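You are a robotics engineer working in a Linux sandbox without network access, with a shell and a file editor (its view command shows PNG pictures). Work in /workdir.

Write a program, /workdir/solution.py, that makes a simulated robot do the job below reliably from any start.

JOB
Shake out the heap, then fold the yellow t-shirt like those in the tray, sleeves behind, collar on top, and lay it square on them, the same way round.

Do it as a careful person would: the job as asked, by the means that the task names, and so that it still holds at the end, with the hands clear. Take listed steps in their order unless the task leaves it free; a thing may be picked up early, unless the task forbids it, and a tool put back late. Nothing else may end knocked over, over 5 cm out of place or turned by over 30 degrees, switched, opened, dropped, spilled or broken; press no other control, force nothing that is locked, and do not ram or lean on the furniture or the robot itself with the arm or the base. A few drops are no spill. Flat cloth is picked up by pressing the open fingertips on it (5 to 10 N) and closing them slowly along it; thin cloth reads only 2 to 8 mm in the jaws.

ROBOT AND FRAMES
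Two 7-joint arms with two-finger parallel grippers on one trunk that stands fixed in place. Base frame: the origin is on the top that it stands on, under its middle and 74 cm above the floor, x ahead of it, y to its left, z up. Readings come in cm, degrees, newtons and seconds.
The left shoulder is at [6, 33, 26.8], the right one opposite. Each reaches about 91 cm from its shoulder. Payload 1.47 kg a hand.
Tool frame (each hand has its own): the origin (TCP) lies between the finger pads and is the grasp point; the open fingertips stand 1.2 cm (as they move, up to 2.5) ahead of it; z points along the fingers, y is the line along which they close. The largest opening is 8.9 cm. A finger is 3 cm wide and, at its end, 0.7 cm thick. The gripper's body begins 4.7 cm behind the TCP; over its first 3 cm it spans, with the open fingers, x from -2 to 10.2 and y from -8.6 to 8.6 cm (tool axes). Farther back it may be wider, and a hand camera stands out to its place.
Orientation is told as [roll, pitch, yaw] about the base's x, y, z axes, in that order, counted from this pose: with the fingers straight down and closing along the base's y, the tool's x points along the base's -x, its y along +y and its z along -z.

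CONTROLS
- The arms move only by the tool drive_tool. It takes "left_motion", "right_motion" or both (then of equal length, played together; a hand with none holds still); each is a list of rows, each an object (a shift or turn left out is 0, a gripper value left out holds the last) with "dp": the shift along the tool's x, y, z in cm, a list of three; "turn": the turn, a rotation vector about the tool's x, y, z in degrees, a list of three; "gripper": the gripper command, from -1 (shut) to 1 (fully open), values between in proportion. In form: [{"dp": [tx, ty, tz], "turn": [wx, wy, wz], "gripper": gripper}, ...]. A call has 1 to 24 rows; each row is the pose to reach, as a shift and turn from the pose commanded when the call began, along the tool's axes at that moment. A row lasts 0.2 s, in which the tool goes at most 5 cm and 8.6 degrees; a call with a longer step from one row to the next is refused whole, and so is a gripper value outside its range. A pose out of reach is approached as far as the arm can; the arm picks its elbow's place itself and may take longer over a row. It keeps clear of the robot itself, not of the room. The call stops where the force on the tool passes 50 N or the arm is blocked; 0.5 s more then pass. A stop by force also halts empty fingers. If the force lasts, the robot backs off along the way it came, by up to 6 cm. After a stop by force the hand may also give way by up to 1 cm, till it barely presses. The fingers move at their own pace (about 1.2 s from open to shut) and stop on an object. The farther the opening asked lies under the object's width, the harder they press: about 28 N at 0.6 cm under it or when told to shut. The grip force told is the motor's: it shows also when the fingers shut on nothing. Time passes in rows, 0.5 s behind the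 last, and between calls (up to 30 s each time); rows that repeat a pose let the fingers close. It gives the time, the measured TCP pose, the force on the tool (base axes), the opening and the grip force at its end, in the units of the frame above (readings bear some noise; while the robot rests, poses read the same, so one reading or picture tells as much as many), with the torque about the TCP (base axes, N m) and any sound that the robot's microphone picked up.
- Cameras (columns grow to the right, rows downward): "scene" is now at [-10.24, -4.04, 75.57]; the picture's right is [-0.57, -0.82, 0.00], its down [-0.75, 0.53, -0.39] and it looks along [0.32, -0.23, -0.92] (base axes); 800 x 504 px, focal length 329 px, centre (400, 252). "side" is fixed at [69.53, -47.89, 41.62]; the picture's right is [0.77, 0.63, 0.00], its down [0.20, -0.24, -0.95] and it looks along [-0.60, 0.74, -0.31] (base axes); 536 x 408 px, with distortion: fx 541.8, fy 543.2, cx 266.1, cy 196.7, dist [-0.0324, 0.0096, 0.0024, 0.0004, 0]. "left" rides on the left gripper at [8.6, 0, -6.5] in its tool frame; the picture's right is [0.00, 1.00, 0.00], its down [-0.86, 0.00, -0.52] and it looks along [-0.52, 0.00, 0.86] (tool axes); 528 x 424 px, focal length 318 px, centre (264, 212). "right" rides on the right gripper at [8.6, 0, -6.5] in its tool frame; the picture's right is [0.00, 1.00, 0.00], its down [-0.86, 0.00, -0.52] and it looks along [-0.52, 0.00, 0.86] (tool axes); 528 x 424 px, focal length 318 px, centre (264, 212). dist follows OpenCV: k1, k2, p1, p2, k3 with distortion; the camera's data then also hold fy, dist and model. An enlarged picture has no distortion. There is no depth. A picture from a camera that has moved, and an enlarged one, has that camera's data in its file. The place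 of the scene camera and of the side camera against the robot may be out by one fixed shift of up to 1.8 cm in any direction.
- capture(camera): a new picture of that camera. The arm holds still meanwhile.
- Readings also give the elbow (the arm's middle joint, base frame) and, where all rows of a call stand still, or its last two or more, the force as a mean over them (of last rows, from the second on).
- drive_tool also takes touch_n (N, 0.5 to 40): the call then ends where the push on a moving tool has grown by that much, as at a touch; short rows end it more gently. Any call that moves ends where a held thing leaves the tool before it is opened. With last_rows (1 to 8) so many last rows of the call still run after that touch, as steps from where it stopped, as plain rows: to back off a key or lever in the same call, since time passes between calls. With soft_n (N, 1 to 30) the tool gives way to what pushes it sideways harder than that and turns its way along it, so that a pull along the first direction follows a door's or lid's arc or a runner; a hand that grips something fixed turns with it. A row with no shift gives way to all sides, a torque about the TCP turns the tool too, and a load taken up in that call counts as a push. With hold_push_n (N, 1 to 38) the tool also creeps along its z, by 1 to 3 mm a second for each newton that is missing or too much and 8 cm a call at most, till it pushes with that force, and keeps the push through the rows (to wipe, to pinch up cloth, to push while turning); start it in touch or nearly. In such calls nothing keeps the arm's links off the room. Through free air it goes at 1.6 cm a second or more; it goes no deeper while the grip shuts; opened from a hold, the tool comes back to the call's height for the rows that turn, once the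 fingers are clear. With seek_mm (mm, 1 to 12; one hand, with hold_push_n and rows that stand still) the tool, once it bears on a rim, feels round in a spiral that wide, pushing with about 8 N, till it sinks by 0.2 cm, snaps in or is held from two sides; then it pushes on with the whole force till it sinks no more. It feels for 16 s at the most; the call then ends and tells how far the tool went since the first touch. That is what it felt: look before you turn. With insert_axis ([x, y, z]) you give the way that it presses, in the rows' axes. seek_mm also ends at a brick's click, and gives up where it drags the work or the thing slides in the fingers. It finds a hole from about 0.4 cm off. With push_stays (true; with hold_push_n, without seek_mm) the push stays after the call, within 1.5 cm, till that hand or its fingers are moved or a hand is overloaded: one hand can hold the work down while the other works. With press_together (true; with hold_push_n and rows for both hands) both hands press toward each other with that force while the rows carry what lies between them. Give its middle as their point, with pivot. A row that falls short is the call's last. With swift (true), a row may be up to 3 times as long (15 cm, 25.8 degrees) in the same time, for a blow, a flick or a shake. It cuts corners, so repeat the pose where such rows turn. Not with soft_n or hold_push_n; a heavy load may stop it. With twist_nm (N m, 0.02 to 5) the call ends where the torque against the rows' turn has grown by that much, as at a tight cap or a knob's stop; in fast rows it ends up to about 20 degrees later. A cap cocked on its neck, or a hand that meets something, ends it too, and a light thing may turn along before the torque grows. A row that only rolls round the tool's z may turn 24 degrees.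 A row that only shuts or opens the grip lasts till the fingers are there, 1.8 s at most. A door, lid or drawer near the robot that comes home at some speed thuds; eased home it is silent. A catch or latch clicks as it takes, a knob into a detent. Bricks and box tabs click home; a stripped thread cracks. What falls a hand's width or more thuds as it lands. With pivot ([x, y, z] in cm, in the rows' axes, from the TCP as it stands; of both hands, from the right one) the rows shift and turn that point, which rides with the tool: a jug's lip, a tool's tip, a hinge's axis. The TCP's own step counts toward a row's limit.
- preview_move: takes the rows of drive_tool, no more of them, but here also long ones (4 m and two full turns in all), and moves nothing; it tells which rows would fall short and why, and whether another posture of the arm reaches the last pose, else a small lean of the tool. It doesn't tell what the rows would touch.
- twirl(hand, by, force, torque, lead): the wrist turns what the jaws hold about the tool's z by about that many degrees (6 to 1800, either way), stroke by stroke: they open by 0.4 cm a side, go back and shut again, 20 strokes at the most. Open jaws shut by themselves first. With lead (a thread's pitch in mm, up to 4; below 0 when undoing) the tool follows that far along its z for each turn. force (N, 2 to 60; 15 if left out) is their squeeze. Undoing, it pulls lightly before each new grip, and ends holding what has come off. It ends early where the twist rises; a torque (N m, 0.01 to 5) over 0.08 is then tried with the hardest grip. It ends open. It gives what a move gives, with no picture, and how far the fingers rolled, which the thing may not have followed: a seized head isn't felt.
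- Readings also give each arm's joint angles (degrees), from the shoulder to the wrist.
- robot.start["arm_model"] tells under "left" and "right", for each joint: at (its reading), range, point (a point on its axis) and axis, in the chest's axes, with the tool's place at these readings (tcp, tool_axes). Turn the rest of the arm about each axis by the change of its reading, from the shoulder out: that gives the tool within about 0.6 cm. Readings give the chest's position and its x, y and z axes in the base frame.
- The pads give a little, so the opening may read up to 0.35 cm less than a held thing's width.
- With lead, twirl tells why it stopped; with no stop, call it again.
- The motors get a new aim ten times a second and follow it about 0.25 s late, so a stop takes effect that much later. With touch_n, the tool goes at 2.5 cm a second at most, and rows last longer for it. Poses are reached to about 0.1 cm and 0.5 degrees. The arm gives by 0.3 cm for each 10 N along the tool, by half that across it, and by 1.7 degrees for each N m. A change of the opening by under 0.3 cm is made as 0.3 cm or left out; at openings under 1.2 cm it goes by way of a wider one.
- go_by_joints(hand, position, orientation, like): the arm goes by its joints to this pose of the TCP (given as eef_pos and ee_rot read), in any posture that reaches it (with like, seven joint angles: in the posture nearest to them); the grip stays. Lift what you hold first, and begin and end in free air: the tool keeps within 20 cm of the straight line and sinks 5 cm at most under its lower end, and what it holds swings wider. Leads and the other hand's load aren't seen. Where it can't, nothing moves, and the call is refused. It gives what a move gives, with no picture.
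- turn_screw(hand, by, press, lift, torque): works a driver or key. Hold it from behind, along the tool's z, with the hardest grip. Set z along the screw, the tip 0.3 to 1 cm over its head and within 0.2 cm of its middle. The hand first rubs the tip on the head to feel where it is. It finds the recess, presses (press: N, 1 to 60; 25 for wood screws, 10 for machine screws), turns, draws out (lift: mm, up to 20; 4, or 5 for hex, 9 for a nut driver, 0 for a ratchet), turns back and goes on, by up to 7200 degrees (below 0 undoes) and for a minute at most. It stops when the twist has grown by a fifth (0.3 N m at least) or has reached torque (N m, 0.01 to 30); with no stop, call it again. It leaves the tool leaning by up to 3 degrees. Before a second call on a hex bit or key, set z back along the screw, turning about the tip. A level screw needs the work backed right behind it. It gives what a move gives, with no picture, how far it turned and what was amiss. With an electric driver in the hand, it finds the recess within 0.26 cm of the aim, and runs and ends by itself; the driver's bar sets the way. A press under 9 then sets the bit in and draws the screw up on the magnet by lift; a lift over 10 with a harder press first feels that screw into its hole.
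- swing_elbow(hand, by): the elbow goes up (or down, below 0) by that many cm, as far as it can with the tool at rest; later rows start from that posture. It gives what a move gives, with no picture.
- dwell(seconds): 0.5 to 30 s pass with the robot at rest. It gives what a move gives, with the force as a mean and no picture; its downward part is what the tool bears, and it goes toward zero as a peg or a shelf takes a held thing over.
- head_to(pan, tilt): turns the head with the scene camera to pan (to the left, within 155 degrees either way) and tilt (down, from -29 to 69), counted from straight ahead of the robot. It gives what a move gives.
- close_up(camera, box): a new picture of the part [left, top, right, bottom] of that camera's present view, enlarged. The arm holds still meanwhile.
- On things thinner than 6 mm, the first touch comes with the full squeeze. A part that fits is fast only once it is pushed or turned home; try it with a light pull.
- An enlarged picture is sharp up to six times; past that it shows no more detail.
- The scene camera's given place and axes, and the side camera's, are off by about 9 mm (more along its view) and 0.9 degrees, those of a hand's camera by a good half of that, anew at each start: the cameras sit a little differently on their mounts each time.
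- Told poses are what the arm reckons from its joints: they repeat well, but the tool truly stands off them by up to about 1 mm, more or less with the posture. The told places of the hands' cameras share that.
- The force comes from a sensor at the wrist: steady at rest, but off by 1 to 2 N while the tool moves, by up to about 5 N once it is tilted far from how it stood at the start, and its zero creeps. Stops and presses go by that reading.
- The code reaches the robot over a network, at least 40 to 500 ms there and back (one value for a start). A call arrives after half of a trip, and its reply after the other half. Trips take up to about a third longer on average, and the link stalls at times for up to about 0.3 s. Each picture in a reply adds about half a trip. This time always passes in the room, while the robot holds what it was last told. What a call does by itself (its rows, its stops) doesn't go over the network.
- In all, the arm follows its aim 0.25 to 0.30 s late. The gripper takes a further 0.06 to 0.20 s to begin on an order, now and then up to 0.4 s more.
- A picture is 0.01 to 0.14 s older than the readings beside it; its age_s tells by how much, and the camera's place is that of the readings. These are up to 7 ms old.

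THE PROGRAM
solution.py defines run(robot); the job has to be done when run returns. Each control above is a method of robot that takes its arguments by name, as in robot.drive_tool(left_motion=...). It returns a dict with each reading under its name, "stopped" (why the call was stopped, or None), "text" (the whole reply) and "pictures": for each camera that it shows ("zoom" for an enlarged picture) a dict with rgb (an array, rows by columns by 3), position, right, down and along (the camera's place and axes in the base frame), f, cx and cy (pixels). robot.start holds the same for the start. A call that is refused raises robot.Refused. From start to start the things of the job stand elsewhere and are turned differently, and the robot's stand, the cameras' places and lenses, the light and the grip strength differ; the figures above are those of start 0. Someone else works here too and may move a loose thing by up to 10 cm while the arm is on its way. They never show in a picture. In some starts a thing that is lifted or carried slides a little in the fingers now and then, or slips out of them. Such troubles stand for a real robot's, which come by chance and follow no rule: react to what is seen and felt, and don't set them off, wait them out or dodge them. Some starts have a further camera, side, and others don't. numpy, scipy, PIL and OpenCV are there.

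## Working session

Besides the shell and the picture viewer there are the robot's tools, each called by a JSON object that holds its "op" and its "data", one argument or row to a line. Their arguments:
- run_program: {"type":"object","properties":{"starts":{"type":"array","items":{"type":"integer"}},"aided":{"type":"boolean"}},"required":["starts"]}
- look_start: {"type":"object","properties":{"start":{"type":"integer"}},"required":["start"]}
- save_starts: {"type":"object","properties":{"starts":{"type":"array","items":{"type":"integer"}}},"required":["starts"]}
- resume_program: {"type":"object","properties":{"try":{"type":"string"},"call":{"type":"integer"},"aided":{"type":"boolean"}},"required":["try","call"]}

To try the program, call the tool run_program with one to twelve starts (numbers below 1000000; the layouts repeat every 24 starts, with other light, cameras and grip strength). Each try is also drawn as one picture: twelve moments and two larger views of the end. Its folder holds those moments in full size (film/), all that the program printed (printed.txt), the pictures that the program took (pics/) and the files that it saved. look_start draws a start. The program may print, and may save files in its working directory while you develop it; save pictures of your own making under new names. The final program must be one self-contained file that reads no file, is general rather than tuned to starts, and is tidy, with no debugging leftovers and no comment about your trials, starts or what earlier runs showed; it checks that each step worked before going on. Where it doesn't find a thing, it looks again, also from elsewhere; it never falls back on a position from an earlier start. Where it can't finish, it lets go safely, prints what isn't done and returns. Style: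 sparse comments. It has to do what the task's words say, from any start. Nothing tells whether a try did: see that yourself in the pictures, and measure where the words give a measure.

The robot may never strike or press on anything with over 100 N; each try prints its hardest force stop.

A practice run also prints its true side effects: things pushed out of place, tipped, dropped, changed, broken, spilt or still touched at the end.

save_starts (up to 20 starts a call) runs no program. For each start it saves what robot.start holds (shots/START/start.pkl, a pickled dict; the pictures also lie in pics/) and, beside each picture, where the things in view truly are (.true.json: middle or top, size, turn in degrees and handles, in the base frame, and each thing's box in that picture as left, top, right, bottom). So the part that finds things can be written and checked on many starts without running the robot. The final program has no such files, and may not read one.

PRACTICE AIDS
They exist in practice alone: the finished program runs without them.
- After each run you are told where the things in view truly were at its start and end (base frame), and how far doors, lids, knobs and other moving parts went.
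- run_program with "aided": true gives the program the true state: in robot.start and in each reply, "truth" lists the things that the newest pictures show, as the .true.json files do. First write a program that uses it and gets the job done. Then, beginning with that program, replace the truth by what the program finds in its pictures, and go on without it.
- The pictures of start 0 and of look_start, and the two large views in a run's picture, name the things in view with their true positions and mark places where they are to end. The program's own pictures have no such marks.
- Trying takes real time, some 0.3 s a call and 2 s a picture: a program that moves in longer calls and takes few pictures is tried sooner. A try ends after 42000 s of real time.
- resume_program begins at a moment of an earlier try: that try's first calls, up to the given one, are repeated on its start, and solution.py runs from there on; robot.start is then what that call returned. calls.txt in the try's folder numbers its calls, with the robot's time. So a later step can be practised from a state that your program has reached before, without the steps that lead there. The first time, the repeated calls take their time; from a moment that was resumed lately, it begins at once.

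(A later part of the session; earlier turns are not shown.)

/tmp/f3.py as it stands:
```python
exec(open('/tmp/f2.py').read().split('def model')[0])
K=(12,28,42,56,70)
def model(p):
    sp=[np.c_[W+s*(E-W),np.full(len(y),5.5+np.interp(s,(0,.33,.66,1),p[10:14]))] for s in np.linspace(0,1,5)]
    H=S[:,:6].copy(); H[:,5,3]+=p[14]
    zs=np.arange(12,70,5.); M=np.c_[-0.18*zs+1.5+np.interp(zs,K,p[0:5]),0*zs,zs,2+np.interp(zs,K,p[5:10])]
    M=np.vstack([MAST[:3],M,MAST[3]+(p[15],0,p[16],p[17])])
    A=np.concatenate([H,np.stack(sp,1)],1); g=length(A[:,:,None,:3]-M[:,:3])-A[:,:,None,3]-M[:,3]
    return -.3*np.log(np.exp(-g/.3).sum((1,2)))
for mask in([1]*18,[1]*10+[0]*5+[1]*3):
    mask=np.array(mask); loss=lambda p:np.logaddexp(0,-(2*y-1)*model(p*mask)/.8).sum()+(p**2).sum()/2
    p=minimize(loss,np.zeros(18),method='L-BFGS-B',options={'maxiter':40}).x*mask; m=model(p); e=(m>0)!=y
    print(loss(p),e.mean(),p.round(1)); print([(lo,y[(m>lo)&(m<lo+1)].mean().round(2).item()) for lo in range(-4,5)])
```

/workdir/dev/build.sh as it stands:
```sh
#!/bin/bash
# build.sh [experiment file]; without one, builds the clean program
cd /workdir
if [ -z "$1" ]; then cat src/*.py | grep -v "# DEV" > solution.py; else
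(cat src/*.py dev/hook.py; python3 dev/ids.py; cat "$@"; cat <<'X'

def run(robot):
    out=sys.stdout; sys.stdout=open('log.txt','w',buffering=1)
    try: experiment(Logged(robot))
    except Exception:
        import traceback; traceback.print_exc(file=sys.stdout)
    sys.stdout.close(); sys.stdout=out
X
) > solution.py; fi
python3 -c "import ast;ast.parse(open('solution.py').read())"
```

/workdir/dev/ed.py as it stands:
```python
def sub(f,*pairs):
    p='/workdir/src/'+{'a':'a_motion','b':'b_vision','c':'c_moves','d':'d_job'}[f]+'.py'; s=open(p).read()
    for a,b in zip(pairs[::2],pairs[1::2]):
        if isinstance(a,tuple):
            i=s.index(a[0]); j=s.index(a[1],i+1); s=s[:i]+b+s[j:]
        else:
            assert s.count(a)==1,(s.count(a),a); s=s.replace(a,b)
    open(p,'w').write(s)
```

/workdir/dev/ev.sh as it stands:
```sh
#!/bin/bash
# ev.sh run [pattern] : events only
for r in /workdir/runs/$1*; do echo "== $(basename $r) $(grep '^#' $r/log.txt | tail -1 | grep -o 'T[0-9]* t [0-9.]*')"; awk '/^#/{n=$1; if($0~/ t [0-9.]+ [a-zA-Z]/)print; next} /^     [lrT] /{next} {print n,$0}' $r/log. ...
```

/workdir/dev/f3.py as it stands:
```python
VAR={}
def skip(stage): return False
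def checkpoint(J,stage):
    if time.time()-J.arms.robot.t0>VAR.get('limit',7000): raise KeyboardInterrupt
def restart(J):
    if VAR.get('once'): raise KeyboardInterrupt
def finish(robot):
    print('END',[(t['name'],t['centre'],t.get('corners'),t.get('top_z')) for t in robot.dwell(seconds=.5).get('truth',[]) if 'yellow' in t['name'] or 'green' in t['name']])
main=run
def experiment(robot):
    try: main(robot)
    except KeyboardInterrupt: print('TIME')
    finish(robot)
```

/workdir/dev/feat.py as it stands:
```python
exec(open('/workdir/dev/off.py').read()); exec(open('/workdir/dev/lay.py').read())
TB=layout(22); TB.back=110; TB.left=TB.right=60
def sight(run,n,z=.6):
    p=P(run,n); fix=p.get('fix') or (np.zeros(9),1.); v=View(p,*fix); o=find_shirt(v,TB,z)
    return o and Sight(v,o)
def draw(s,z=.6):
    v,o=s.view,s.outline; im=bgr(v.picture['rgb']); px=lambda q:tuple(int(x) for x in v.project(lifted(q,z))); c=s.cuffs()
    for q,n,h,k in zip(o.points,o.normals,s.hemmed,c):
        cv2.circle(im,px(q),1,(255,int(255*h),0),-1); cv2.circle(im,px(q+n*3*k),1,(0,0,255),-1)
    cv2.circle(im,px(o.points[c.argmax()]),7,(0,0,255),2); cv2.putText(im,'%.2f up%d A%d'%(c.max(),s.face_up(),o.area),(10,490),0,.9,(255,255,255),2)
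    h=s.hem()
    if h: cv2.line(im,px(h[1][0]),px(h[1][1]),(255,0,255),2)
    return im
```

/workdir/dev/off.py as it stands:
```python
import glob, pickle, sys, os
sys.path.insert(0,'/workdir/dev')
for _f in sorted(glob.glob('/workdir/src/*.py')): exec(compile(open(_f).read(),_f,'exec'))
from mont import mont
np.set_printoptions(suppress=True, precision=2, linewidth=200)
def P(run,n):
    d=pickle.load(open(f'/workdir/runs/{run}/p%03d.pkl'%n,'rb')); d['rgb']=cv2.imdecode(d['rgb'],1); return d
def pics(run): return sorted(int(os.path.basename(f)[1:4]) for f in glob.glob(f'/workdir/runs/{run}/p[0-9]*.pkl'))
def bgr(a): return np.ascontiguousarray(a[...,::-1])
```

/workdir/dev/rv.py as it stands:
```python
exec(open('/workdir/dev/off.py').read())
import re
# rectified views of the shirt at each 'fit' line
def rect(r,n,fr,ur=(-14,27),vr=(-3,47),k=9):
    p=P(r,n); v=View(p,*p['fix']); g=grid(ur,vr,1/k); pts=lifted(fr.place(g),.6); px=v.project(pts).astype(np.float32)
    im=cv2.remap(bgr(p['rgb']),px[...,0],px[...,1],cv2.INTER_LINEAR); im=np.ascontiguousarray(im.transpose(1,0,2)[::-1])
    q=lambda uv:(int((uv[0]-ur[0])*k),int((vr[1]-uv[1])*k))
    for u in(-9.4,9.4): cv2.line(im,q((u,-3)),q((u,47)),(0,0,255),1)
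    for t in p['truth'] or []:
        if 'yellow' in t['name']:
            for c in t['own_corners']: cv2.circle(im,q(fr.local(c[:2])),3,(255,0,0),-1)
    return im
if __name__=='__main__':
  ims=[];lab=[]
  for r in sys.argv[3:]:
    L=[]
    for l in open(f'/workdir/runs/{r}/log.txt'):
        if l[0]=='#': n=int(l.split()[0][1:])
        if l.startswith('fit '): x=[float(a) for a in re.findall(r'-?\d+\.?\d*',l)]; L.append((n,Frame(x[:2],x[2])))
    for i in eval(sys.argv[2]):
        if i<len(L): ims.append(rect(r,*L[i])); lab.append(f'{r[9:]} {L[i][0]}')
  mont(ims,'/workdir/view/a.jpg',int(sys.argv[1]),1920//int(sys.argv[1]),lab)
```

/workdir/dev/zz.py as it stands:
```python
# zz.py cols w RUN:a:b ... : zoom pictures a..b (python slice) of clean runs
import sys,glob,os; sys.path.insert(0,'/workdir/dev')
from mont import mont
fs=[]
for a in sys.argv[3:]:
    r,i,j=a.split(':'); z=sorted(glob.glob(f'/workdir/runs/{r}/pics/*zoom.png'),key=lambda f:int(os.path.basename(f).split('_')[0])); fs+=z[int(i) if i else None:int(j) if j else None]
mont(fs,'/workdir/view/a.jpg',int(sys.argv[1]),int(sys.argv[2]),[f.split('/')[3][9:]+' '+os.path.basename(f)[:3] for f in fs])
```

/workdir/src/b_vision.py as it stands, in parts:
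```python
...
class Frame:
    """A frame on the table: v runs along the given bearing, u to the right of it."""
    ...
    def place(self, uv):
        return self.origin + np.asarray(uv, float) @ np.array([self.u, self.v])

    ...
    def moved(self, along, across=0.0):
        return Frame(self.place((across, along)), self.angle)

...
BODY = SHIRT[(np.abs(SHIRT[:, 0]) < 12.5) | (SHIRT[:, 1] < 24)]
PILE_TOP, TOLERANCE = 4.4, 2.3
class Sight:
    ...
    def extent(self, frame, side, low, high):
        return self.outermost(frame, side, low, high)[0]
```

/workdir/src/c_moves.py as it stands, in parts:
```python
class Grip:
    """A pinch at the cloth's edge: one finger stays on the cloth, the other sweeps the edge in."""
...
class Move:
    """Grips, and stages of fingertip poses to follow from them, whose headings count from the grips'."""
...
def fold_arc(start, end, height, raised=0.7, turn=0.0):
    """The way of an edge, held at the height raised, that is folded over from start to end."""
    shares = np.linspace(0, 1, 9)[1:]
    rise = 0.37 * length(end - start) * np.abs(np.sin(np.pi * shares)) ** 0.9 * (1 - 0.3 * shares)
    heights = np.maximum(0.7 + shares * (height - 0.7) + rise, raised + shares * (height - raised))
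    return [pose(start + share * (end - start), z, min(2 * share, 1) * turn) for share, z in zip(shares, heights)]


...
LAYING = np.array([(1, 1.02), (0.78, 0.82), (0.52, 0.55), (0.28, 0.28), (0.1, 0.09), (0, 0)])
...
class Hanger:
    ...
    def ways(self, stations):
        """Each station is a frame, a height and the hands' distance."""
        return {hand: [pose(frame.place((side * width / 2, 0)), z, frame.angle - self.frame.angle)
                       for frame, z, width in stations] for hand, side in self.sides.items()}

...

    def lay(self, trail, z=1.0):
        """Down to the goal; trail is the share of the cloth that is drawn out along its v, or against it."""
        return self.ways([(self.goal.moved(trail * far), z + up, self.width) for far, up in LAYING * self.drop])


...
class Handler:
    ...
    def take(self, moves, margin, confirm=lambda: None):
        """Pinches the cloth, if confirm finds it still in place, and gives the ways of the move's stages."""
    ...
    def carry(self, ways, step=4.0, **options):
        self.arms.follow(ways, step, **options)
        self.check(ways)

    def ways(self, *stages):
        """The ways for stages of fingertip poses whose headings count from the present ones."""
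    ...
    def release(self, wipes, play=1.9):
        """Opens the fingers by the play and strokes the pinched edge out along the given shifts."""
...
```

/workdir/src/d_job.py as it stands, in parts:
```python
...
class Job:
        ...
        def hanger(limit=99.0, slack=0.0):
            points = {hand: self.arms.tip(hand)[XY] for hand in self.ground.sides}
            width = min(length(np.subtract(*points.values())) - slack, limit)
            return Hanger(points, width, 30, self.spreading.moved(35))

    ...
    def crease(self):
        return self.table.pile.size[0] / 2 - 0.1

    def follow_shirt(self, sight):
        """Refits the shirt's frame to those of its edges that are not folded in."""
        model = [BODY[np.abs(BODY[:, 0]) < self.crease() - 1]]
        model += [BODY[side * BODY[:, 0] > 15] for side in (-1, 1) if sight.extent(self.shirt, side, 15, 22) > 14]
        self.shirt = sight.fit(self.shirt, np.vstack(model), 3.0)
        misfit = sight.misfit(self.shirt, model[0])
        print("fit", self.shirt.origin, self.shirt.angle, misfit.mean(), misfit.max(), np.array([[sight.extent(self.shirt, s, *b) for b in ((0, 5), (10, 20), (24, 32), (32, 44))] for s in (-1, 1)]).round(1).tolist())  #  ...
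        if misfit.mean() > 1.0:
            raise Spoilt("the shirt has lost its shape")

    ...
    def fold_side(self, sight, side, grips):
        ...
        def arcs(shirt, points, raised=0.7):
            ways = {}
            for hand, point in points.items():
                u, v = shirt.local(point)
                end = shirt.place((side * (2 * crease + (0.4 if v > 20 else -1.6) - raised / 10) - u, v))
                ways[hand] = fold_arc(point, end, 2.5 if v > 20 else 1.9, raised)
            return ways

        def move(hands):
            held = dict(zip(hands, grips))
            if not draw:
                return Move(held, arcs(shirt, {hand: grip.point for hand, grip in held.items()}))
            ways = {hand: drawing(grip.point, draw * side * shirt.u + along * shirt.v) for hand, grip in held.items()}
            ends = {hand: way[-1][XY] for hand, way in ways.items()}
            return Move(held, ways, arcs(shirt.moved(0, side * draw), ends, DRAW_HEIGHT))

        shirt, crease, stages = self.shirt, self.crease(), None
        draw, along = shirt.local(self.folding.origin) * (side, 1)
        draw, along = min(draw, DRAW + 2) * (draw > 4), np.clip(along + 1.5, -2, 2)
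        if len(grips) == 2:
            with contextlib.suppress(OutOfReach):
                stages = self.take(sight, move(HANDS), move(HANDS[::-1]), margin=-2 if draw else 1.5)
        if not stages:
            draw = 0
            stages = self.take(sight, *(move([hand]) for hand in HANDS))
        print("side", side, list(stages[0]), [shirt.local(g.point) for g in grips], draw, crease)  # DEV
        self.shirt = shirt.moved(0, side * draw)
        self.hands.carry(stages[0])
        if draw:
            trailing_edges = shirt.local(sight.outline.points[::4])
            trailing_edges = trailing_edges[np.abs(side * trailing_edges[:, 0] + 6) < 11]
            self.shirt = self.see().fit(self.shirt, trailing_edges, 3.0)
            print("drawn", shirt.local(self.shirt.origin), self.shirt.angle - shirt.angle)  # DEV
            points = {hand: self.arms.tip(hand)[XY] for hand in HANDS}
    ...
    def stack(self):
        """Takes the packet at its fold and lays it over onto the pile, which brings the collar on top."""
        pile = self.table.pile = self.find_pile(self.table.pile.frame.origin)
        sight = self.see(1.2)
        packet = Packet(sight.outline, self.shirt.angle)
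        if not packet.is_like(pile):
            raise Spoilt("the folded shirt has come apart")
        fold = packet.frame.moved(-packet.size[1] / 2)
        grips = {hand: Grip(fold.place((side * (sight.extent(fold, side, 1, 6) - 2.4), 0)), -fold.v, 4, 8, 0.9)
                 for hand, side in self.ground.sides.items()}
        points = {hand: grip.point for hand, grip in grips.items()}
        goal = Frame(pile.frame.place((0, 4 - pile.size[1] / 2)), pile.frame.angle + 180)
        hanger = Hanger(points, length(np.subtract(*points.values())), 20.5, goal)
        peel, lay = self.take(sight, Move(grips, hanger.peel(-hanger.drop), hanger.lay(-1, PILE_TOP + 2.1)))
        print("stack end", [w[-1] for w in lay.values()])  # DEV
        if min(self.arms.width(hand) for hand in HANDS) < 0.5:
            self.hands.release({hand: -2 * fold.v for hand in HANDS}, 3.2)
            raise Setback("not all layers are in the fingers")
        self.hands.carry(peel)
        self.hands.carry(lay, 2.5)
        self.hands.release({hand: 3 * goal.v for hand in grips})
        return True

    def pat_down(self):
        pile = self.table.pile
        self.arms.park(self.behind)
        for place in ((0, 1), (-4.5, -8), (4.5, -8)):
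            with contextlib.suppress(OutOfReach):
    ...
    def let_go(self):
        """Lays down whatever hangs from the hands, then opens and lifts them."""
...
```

```bash
cd /workdir && python3 - <<'E'
exec(open('dev/ed.py').read())
sub('c','''    def lay(self, trail, z=1.0):
        """Down to the goal; trail is the share of the cloth that is drawn out along its v, or against it."""
        return self.ways([(self.goal.moved(trail * far), z + up, self.width) for far, up in LAYING * self.drop])
''','''    def lay(self, trail, z=1.0, drag=0.0):
        """Down to the goal; trail is the share of the cloth that is drawn out along its v, or against it."""
        return self.ways([(self.goal.moved(trail * (far + min(far, drag))), z + up, self.width)
                          for far, up in LAYING * self.drop])
''')
sub('d','''        goal = Frame(pile.frame.place((0, 4 - pile.size[1] / 2)), pile.frame.angle + 180)
''','''        goal = Frame(pile.frame.place((0, 3.6 - pile.size[1] / 2)), pile.frame.angle + 178.5)
''','''        peel, lay = self.take(sight, Move(grips, hanger.peel(-hanger.drop), hanger.lay(-1, PILE_TOP + 2.1)))
''','''        drag = 2
        drag = VAR.get("drag", 2)  # DEV
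        peel, lay = self.take(sight, Move(grips, hanger.peel(-hanger.drop - drag), hanger.lay(-1, PILE_TOP + 2.1, drag)))
''','''        self.hands.carry(peel)
        self.hands.carry(lay, 2.5)
        self.hands.release({hand: 3 * goal.v for hand in grips})
        return True
''','''        try:
            self.hands.carry(peel)
            self.hands.carry(lay, 2.5)
            self.hands.release({hand: 3 * goal.v for hand in grips})
        except Setback as setback:
            print(f"Letting go early: {setback}.")
            self.let_go()
        return True
''','''        if not stages:
            draw = 0
''','''        if not stages:
            draw = 0
            if len(grips) == 2 and VAR.get("hemv"): hv = VAR["hemv"]; grips = [Grip(shirt.place((side * sight.extent(shirt, side, hv - 1, hv + 1), hv)), side * shirt.u, 1.9)]; single = 1.2  # DEV
''','''        shirt, crease, stages = self.shirt, self.crease(), None
''','''        shirt, crease, stages = self.shirt, self.crease(), None
        single = 0  # DEV
''','''                ways[hand] = fold_arc(point, end, 2.5''','''                end = end + single * shirt.v  # DEV
                ways[hand] = fold_arc(point, end, 2.5''',
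'''        model += [BODY[side * BODY[:, 0] > 15] for side in (-1, 1) if sight.extent(self.shirt, side, 15, 22) > 14]
''','''        model += [BODY[side * BODY[:, 0] > 15] for side in (-1, 1)
                  if min(sight.extent(self.shirt, side, low, low + 7) for low in (0, 15)) > 14]
''')
E
cat > dev/_v.py <<'E'
VAR.update(limit=6500,once=1)
_ex=experiment
def experiment(robot):
    i=[432,433,434,436,437,439,440,445,447,451,453,455].index(start_id(robot)); VAR.update(hemv=(3.5,7,13)[i%3],drag=(2,3.5)[i%2]); print(VAR); _ex(robot)
E
sed -i 's/^VAR\[.pat.\]=1;/VAR.update(hemv=7);/' dev/mock.py; python3 dev/mock.py 2>&1 | tail -22 | cut -c1-200
```

```text
side 1 ['left'] [array([14.,  7.])] 0 9.310551290080806
STAGE fold_sides
fit [-18.01   7.5 ] 174.01876106576117 0.03805401116911705 0.12415869489606171 [[9.6, 9.6, 9.6, 9.6], [9.6, 9.6, 9.6, 9.6]]
STAGE fold_in_half
packet [-39.79   9.78] 174.01876106576117 [19.2 43.8] 0.9788233290188583 5.329070518200751e-15
fit [-18.01   7.5 ] 174.01866182450925 0.03805401116912027 0.12415869489611964 [[9.6, 9.6, 9.6, 9.6], [9.6, 9.6, 9.6, 9.6]]
take margin 1.4164233207702637 {'r': array([-18.96,   0.14,   2.95, 264.02,  -0.67, -10.56,   4.8 ]), 'l': array([ -17.24,   14.42,    2.98, -275.98,    5.92,   -1.56,    4.8 ])}
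widths [0.7, 0.7]
STAGE fold_in_half
packet [-50.23  10.88] 174.01866182450925 [19.2 22.8] 0.9593220612298654 7.105427357601002e-15
STAGE stack
pile [-28.13 -20.11] 85.78573378708958 [18.82 22.59]
packet [-50.23  10.88] 174.01866182450925 [19.2 22.8] 0.9593220612298654 7.105427357601002e-15
take margin 2.2357230955719842 {'r': array([-40.25,   2.59,   2.92, 264.02,   7.96,  -0.83,   6.2 ]), 'l': array([ -38.75,   16.91,    2.92, -275.98,    7.96,   -0.83,    6.2 ])}
widths [0.7, 0.7]
stack end [array([-21.53, -29.24,   8.81, 354.29,  -0.  , -18.  ,   0.  ]), array([ -36.43,  -26.07,    8.64, -185.71,  -14.  ,   24.25,    0.  ])]
STAGE pat_down
STAGE inspect
edges [ 0.33 -0.24  0.26 -0.29] 0.10854588728686565 [19.41 22.07] 0.9445926225064397
packet [-28.15 -20.14] 85.89427967437645 [19.41 22.07] 0.9445926225064397 0.23982380139335469
The shirt is folded and lies on the pile.
3.3069300651550293
```

{"op": "save_starts", "data": {
  "starts": [432,433,434,436,437,439,440,445,447,451,453,455]
}}

```text
shots/432: start.pkl, pics/000_scene.true.json, pics/000_right.true.json, pics/000_left.true.json, pics/000_side.true.json
shots/433: start.pkl, pics/000_scene.true.json, pics/000_right.true.json, pics/000_left.true.json, pics/000_side.true.json
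shots/434: start.pkl, pics/000_scene.true.json, pics/000_right.true.json, pics/000_left.true.json, pics/000_side.true.json
shots/436: start.pkl, pics/000_scene.true.json, pics/000_right.true.json, pics/000_left.true.json, pics/000_side.true.json
shots/437: start.pkl, pics/000_scene.true.json, pics/000_right.true.json, pics/000_left.true.json, pics/000_side.true.json
shots/439: start.pkl, pics/000_scene.true.json, pics/000_right.true.json, pics/000_left.true.json, pics/000_side.true.json
shots/440: start.pkl, pics/000_scene.true.json, pics/000_right.true.json, pics/000_left.true.json, pics/000_side.true.json
shots/445: start.pkl, pics/000_scene.true.json, pics/000_right.true.json, pics/000_left.true.json, pics/000_side.true.json
shots/447: start.pkl, pics/000_scene.true.json, pics/000_right.true.json, pics/000_left.true.json, pics/000_side.true.json
shots/451: start.pkl, pics/000_scene.true.json, pics/000_right.true.json, pics/000_left.true.json, pics/000_side.true.json
shots/453: start.pkl, pics/000_scene.true.json, pics/000_right.true.json, pics/000_left.true.json, pics/000_side.true.json
shots/455: start.pkl, pics/000_scene.true.json, pics/000_right.true.json, pics/000_left.true.json, pics/000_side.true.json
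```

```bash
cd /workdir && dev/build.sh dev/f3.py dev/_v.py
```

```text
(no output)
```

{"op": "run_program", "data": {
  "starts": [432,433,434,436,437,439,440,445,447,451,453,455],
  "aided": true
}}

```text
start 432: the program ran to its end; ended at 324 s after 205 calls; force stops 0; side effects: none; picture: runs/043_start432/film.png
truly, at the start (base frame, cm): yellow t-shirt middle [9.1, -15.7, 3.2], its own corners (two of the hem, then the upper outer ends) [[9.5, -23.6, 0.1], [8.6, -16.4, 0.1], [18.9, -10.8, 0.1], [1.4, -21.2, 0.1]], the middle of its top edge [11.3, -7.3, 0.5], 20% lying open
truly, at the end (base frame, cm): yellow t-shirt middle [-31.5, -22.4, 5.9], its own corners (two of the hem, then the upper outer ends) [[-35.0, -13.1, 5.9], [-24.9, -15.5, 5.1], [-24.7, -20.1, 6.1], [-37.3, -19.8, 5.6]], the middle of its top edge [-28.9, -11.2, 4.8], 29% lying open; folded green t-shirt middle [-31.1, -20.8, 3.6], turned -18.0 degrees; folded blue t-shirt middle [-31.6, -21.0, 1.5], turned -21.0 degrees; clothes tray middle [-31.4, -21.0, 1.3], turned -110.0 degrees

start 433: the program ran to its end; ended at 315 s after 210 calls; force stops 0; side effects: none; picture: runs/043_start433/film.png
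truly, at the start (base frame, cm): yellow t-shirt middle [14.1, -15.7, 3.2], its own corners (two of the hem, then the upper outer ends) [[14.5, -23.6, 0.1], [13.6, -16.4, 0.1], [23.9, -10.8, 0.1], [6.4, -21.2, 0.1]], the middle of its top edge [16.3, -7.3, 0.5], 20% lying open
truly, at the end (base frame, cm): yellow t-shirt middle [-20.5, -24.9, 5.8], its own corners (two of the hem, then the upper outer ends) [[-27.3, -17.8, 6.9], [-18.6, -15.0, 6.3], [-20.0, -20.5, 6.5], [-24.3, -24.6, 5.7]], the middle of its top edge [-24.0, -14.5, 5.1], 28% lying open; folded green t-shirt middle [-21.3, -22.2, 3.6], turned 9.0 degrees; folded blue t-shirt middle [-22.2, -22.2, 1.5], turned 6.0 degrees; clothes tray middle [-21.5, -22.5, 1.3], turned -82.0 degrees

start 434: the program ran to its end; ended at 318 s after 207 calls; force stops 0; side effects: none; picture: runs/043_start434/film.png
truly, at the start (base frame, cm): yellow t-shirt middle [14.1, -15.7, 3.2], its own corners (two of the hem, then the upper outer ends) [[14.5, -23.6, 0.1], [13.6, -16.4, 0.1], [23.9, -10.8, 0.1], [6.4, -21.2, 0.1]], the middle of its top edge [16.3, -7.3, 0.5], 20% lying open
truly, at the end (base frame, cm): yellow t-shirt middle [-23.5, -23.3, 5.9], its own corners (two of the hem, then the upper outer ends) [[-28.6, -17.3, 5.5], [-23.8, -13.8, 5.6], [-20.3, -16.1, 5.9], [-23.7, -22.9, 6.3]], the middle of its top edge [-30.5, -13.8, 4.8], 29% lying open; folded green t-shirt middle [-24.1, -21.2, 3.6], turned 25.0 degrees; folded blue t-shirt middle [-24.2, -21.6, 1.5], turned 22.0 degrees; clothes tray middle [-24.3, -21.6, 1.3], turned -66.0 degrees

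start 436: the program ran to its end; ended at 287 s after 205 calls; force stops 0; side effects: none; picture: runs/043_start436/film.png
truly, at the start (base frame, cm): yellow t-shirt middle [14.1, -15.7, 3.2], its own corners (two of the hem, then the upper outer ends) [[14.5, -23.6, 0.1], [13.6, -16.4, 0.1], [23.9, -10.8, 0.1], [6.4, -21.2, 0.1]], the middle of its top edge [16.3, -7.3, 0.5], 20% lying open
truly, at the end (base frame, cm): yellow t-shirt middle [-22.9, -19.2, 5.8], its own corners (two of the hem, then the upper outer ends) [[-30.2, -14.0, 5.7], [-24.8, -7.5, 5.2], [-20.8, -13.7, 5.5], [-28.0, -20.9, 5.5]], the middle of its top edge [-28.6, -9.2, 4.8], 28% lying open; folded green t-shirt middle [-23.9, -16.9, 3.6], turned 24.0 degrees; folded blue t-shirt middle [-24.1, -17.1, 1.5], turned 22.0 degrees; clothes tray middle [-24.1, -17.2, 1.3], turned -67.0 degrees

start 437: the program ran to its end; ended at 401 s after 255 calls; force stops 0; side effects: none; picture: runs/043_start437/film.png
truly, at the start (base frame, cm): yellow t-shirt middle [14.1, -15.7, 3.2], its own corners (two of the hem, then the upper outer ends) [[14.5, -23.6, 0.1], [13.6, -16.4, 0.1], [23.9, -10.8, 0.1], [6.4, -21.2, 0.1]], the middle of its top edge [16.3, -7.3, 0.5], 20% lying open
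truly, at the end (base frame, cm): yellow t-shirt middle [-25.4, -26.5, 5.9], its own corners (two of the hem, then the upper outer ends) [[-29.2, -17.9, 5.7], [-22.2, -15.5, 5.6], [-22.5, -22.9, 6.0], [-27.3, -26.7, 6.3]], the middle of its top edge [-27.9, -15.3, 4.8], 27% lying open; folded green t-shirt middle [-25.6, -23.4, 3.6], turned 5.0 degrees; folded blue t-shirt middle [-26.2, -23.4, 1.5], turned 3.0 degrees; clothes tray middle [-25.9, -23.7, 1.3], turned -86.0 degrees

start 439: the program ran to its end; ended at 363 s after 207 calls; force stops 0; side effects: none; picture: runs/043_start439/film.png
truly, at the start (base frame, cm): yellow t-shirt middle [14.1, -15.7, 3.2], its own corners (two of the hem, then the upper outer ends) [[14.5, -23.6, 0.1], [13.6, -16.4, 0.1], [23.9, -10.8, 0.1], [6.4, -21.2, 0.1]], the middle of its top edge [16.3, -7.3, 0.5], 20% lying open
truly, at the end (base frame, cm): yellow t-shirt middle [-28.5, -23.3, 5.9], its own corners (two of the hem, then the upper outer ends) [[-29.9, -15.7, 5.7], [-25.2, -13.3, 4.8], [-25.6, -20.5, 5.8], [-33.3, -23.3, 5.5]], the middle of its top edge [-28.2, -11.3, 4.8], 27% lying open; folded green t-shirt middle [-28.1, -21.4, 3.6], turned -5.0 degrees; folded blue t-shirt middle [-28.0, -21.5, 1.5], turned -8.0 degrees; clothes tray middle [-28.5, -21.6, 1.3], turned -97.0 degrees

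start 440: the program ran to its end; ended at 353 s after 210 calls; force stops 0; side effects: none; picture: runs/043_start440/film.png
truly, at the start (base frame, cm): yellow t-shirt middle [14.1, -15.7, 3.2], its own corners (two of the hem, then the upper outer ends) [[14.5, -23.6, 0.1], [13.6, -16.4, 0.1], [23.9, -10.8, 0.1], [6.4, -21.2, 0.1]], the middle of its top edge [16.3, -7.3, 0.5], 20% lying open
truly, at the end (base frame, cm): yellow t-shirt middle [-19.1, -24.7, 5.9], its own corners (two of the hem, then the upper outer ends) [[-25.1, -18.2, 5.5], [-14.3, -15.4, 5.4], [-11.5, -20.0, 6.2], [-17.7, -24.5, 5.4]], the middle of its top edge [-21.7, -12.3, 4.8], 29% lying open; folded green t-shirt middle [-19.6, -21.9, 3.6], turned 3.0 degrees; folded blue t-shirt middle [-20.1, -21.9, 1.5], turned 1.0 degrees; clothes tray middle [-19.9, -22.2, 1.3], turned -88.0 degrees

start 445: the program ran to its end; ended at 307 s after 206 calls; force stops 0; side effects: none; picture: runs/043_start445/film.png
truly, at the start (base frame, cm): yellow t-shirt middle [14.1, -15.7, 3.2], its own corners (two of the hem, then the upper outer ends) [[14.5, -23.6, 0.1], [13.6, -16.4, 0.1], [23.9, -10.8, 0.1], [6.4, -21.2, 0.1]], the middle of its top edge [16.3, -7.3, 0.5], 20% lying open
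truly, at the end (base frame, cm): yellow t-shirt middle [-23.9, -21.4, 5.9], its own corners (two of the hem, then the upper outer ends) [[-30.6, -14.9, 6.0], [-25.5, -11.3, 5.7], [-21.8, -18.2, 5.5], [-22.5, -20.9, 5.6]], the middle of its top edge [-29.2, -11.4, 4.8], 28% lying open; folded green t-shirt middle [-24.4, -18.6, 3.6], turned 20.0 degrees; folded blue t-shirt middle [-24.9, -18.8, 1.5], turned 18.0 degrees; clothes tray middle [-24.6, -18.9, 1.3], turned -71.0 degrees

start 447: the program ran to its end; ended at 367 s after 205 calls; force stops 0; side effects: none; picture: runs/043_start447/film.png
truly, at the start (base frame, cm): yellow t-shirt middle [14.1, -15.7, 3.2], its own corners (two of the hem, then the upper outer ends) [[14.5, -23.6, 0.1], [13.6, -16.4, 0.1], [23.9, -10.8, 0.1], [6.4, -21.2, 0.1]], the middle of its top edge [16.3, -7.3, 0.5], 20% lying open
truly, at the end (base frame, cm): yellow t-shirt middle [-28.4, -25.7, 5.9], its own corners (two of the hem, then the upper outer ends) [[-32.3, -17.7, 5.6], [-24.3, -18.4, 6.0], [-29.8, -21.8, 5.4], [-30.5, -28.4, 5.6]], the middle of its top edge [-28.8, -13.8, 4.8], 29% lying open; folded green t-shirt middle [-28.6, -23.0, 3.6], turned -1.0 degrees; folded blue t-shirt middle [-28.7, -23.1, 1.5], turned -4.0 degrees; clothes tray middle [-28.9, -23.2, 1.3], turned -92.0 degrees

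start 451: the program ran to its end; ended at 291 s after 209 calls; force stops 0; side effects: none; picture: runs/043_start451/film.png
truly, at the start (base frame, cm): yellow t-shirt middle [19.1, -15.7, 3.2], its own corners (two of the hem, then the upper outer ends) [[19.5, -23.6, 0.1], [18.6, -16.4, 0.1], [28.9, -10.8, 0.1], [11.4, -21.2, 0.1]], the middle of its top edge [21.3, -7.3, 0.5], 20% lying open
truly, at the end (base frame, cm): yellow t-shirt middle [-22.0, -18.5, 5.8], its own corners (two of the hem, then the upper outer ends) [[-30.1, -11.7, 5.8], [-22.6, -9.3, 5.4], [-17.9, -11.4, 5.8], [-22.5, -17.0, 6.2]], the middle of its top edge [-25.7, -7.5, 4.8], 30% lying open; folded green t-shirt middle [-22.9, -16.7, 3.6], turned 19.0 degrees; folded blue t-shirt middle [-23.4, -16.9, 1.5], turned 17.0 degrees; clothes tray middle [-23.1, -17.1, 1.3], turned -72.0 degrees

start 453: the program ran to its end; ended at 326 s after 205 calls; force stops 0; side effects: none; picture: runs/043_start453/film.png
truly, at the start (base frame, cm): yellow t-shirt middle [14.1, -15.7, 3.2], its own corners (two of the hem, then the upper outer ends) [[14.5, -23.6, 0.1], [13.6, -16.4, 0.1], [23.9, -10.8, 0.1], [6.4, -21.2, 0.1]], the middle of its top edge [16.3, -7.3, 0.5], 20% lying open
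truly, at the end (base frame, cm): yellow t-shirt middle [-21.3, -21.2, 5.8], its own corners (two of the hem, then the upper outer ends) [[-29.4, -16.2, 5.4], [-20.1, -11.6, 6.0], [-18.7, -17.5, 6.0], [-25.6, -21.9, 5.2]], the middle of its top edge [-23.4, -9.3, 4.8], 30% lying open; folded green t-shirt middle [-22.2, -19.8, 3.6], turned 12.0 degrees; folded blue t-shirt middle [-23.1, -19.9, 1.5], turned 10.0 degrees; clothes tray middle [-22.4, -20.2, 1.3], turned -79.0 degrees

start 455: the program ran to its end; ended at 312 s after 213 calls; force stops 0; side effects: none; picture: runs/043_start455/film.png
truly, at the start (base frame, cm): yellow t-shirt middle [14.1, -15.7, 3.2], its own corners (two of the hem, then the upper outer ends) [[14.5, -23.6, 0.1], [13.6, -16.4, 0.1], [23.9, -10.8, 0.1], [6.4, -21.2, 0.1]], the middle of its top edge [16.3, -7.3, 0.5], 20% lying open
truly, at the end (base frame, cm): yellow t-shirt middle [-28.3, -21.9, 5.9], its own corners (two of the hem, then the upper outer ends) [[-35.0, -15.1, 5.5], [-30.2, -11.6, 5.3], [-28.3, -20.3, 6.3], [-33.9, -24.0, 5.5]], the middle of its top edge [-35.0, -12.2, 4.8], 28% lying open; folded green t-shirt middle [-28.8, -19.2, 3.6], turned 27.0 degrees; folded blue t-shirt middle [-28.7, -19.6, 1.5], turned 24.0 degrees; clothes tray middle [-28.9, -19.6, 1.3], turned -65.0 degrees
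```

```bash
cd /workdir; python3 dev/st.py 043 2>&1 | cut -c5-215; python3 dev/jut.py 043 | grep -v ^packet | cut -c10-; cp view/a.jpg view/b.jpg; dev/ev.sh 043 "Trying|Starting|corner|Letting|TIME|blocked|not neatly" 150 | grep -B1 -v "^==" | head -30; python3 dev/rv.py 6 "[-1]" $(cd runs; ls -d 043*)
```

```text
432 len 21.8 neck0 [  0.8  20.5] G [ 0.0  4.1]  0.4 hang u -0.5 drop 19.1 dz  0.1 E [-0.0 -7.8] -1.6 laid [-1.2 17.1] end [-0.9  9.6] edges [ 0.9 -0.0  0.3 -0.0] skew  3.3 w 0.84 0.72 lean 12 12
433 len 22.1 neck0 [-0.8 19.1] G [ 0.1  3.9]  0.8 hang u -0.9 drop 17.8 dz  0.0 E [-0.0 -7.7] -1.2 laid [-2.0 15.5] end [-1.5  8.1] edges [ 0.2  1.4  0.6 -1.4] skew  2.6 w 0.86 0.7 lean 8 29
434 len 21.7 neck0 [-0.6 20.2] G [-0.1  4.0]  1.0 hang u -1.0 drop 19.2 dz -0.1 E [-0.2 -7.6] -1.0 laid [-2.7 16.8] end [-2.7  9.5] edges [ 0.6  1.4 -0.8  0.1] skew  4.7 w 0.81 0.73 lean 12 18
436 len 22.2 neck0 [  0.3  19.6] G [-0.1  4.2]  0.3 hang u  0.9 drop 18.1 dz -0.2 E [-0.1 -7.7] -0.9 laid [-1.1 16.2] end [-1.1  8.9] edges [ 0.5  1.6  0.7 -0.9] skew  6.5 w 0.88 0.81 lean 12 19
437 len 22.6 neck0 [-0.3 19.4] G [-0.1  4.0]  0.5 hang u -1.0 drop 18.1 dz  0.1 E [-0.0 -7.8] -0.8 laid [-1.6 15.9] end [-1.5  8.3] edges [-0.1  1.5 -0.1 -1.3] skew  2.1 w 0.88 0.81 lean 12 20
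439 len 22.1 neck0 [-0.9 20.0] G [ 0.0  4.1]  0.1 hang u  0.8 drop 18.5 dz  0.2 E [ 0.0 -7.8] -1.6 laid [-1.6 17.7] end [-1.0 10.0] edges [-0.4  0.6 -0.4  0.3] skew  1.3 w 0.93 0.78 lean 8 8
440 len 21.8 neck0 [  0.2  20.7] G [-0.3  4.1]  0.5 hang u  0.2 drop 19.3 dz  0.1 E [-0.1 -7.8] -0.4 laid [-1.2 17.2] end [-1.4  9.6] edges [ 0.2  2.3 -0.1  0.1] skew  4.8 w 0.84 0.76 lean 11 18
445 len 22.0 neck0 [-0.1 19.8] G [-0.2  4.1]  0.5 hang u -1.0 drop 17.8 dz -0.0 E [ 0.0 -7.8] -1.0 laid [-2.3 15.7] end [-1.8  8.4] edges [ 1.0  1.3 -0.5 -1.2] skew  4.6 w 0.86 0.83 lean 12 19
447 len 21.7 neck0 [  0.5  19.8] G [-0.0  4.0]  0.1 hang u -0.6 drop 18.4 dz -0.3 E [ 0.1 -7.9] -1.2 laid [-0.6 16.6] end [-0.4  9.2] edges [ 0.3  1.1  0.6 -0.7] skew  2.8 w 0.86 0.76 lean 8 29
451 len 21.6 neck0 [  0.5  19.8] G [-0.0  4.1]  0.4 hang u  0.9 drop 18.3 dz  0.0 E [ 0.0 -7.7] -1.7 laid [-0.0 17.1] end [ 0.5  9.7] edges [ 0.9  0.5  0.4 -0.3] skew  3.0 w 0.81 0.81 lean 12 12
453 len 22.3 neck0 [  0.1  20.5] G [ 0.0  4.1]  0.5 hang u  1.6 drop 19.5 dz  0.1 E [-0.2 -7.8] -1.1 laid [  1.1  18.2] end [  1.2  10.5] edges [ 0.6  0.4  1.4  0.3] skew  1.7 w 0.76 0.79 lean 11 12
455 len 21.7 neck0 [-0.5 19.6] G [-0.1  4.1]  1.0 hang u -1.1 drop 17.9 dz -0.0 E [-0.1 -7.8]  0.2 laid [-2.2 16.2] end [-2.4  9.0] edges [ 0.6  1.2 -0.4 -0.5] skew  6.1 w 1.05 0.76 lean 11 19
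432 table [20.6 21.8] fill 0.87 jut [0.7 0.9 0.2] | pile [19.8 22.4] fill 0.89 jut [0.3 0.4 0.2]
433 table [19.6 22.1] fill 0.89 jut [0.2 0.6 0.1] | pile [19.7 22.5] fill 0.86 jut [0.4 0.2 0.3]
434 table [19.1 21.7] fill 0.92 jut [0.1 0.2 0.2] | pile [18.8 23.6] fill 0.88 jut [0.2 0.5 0.4]
436 table [20.5 22.2] fill 0.86 jut [0.8 1.  0.2] | pile [19.3 22.1] fill 0.88 jut [0.7 0.2 0.5]
437 table [20.4 22.6] fill 0.88 jut [0.2 1.  0.1] | pile [19.2 22.7] fill 0.86 jut [0.3 0.4 0.6]
439 table [18.9 22.1] fill 0.90 jut [0.1 0.4 0.1] | pile [18.5 23.6] fill 0.87 jut [0.5 0.1 0.8]
440 table [20.1 21.8] fill 0.90 jut [0.5 0.1 0.3] | pile [19.4 24.3] fill 0.86 jut [0.6 0.4 0.7]
445 table [19.6 22. ] fill 0.90 jut [0.2 0.4 0.2] | pile [19.1 22.2] fill 0.90 jut [0.1 0.3 0.2]
447 table [19.8 21.7] fill 0.90 jut [0.1 1.  0.1] | pile [20.2 22.8] fill 0.86 jut [0.5 0.7 0.6]
451 table [20.6 21.6] fill 0.90 jut [0.4 0.3 0.1] | pile [19.8 22.6] fill 0.92 jut [0.1 0.1 0.1]
453 table [20.7 22.3] fill 0.86 jut [0.3 1.  0.2] | pile [21.3 23.1] fill 0.87 jut [0.6 0.6 0.5]
455 table [18.9 21.7] fill 0.92 jut [0.1 0.3 0.1] | pile [18.2 22.4] fill 0.90 jut [0.2 0.4 0.1]
== 043_start440 T2393 t 352.9
#209 Starting over: the shirt does not lie square on the pile.
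#209 TIME
--
== 043_start447 T2523 t 367.2
#184 drive_tool [10] {} T2386 t 326.9 stopped in row 10 (left hand): the arm was blocked (arm near the robot's body); the commanded pose is now the me
#184 ! stopped in row 10 (left hand): the arm was blocked (arm near the robot's body); the commanded pose is now the measured one
#184 Letting go early: stopped in row 10 (left hand): the arm was blocked (arm near the robot's body); the commanded pose is now the measured one.
```

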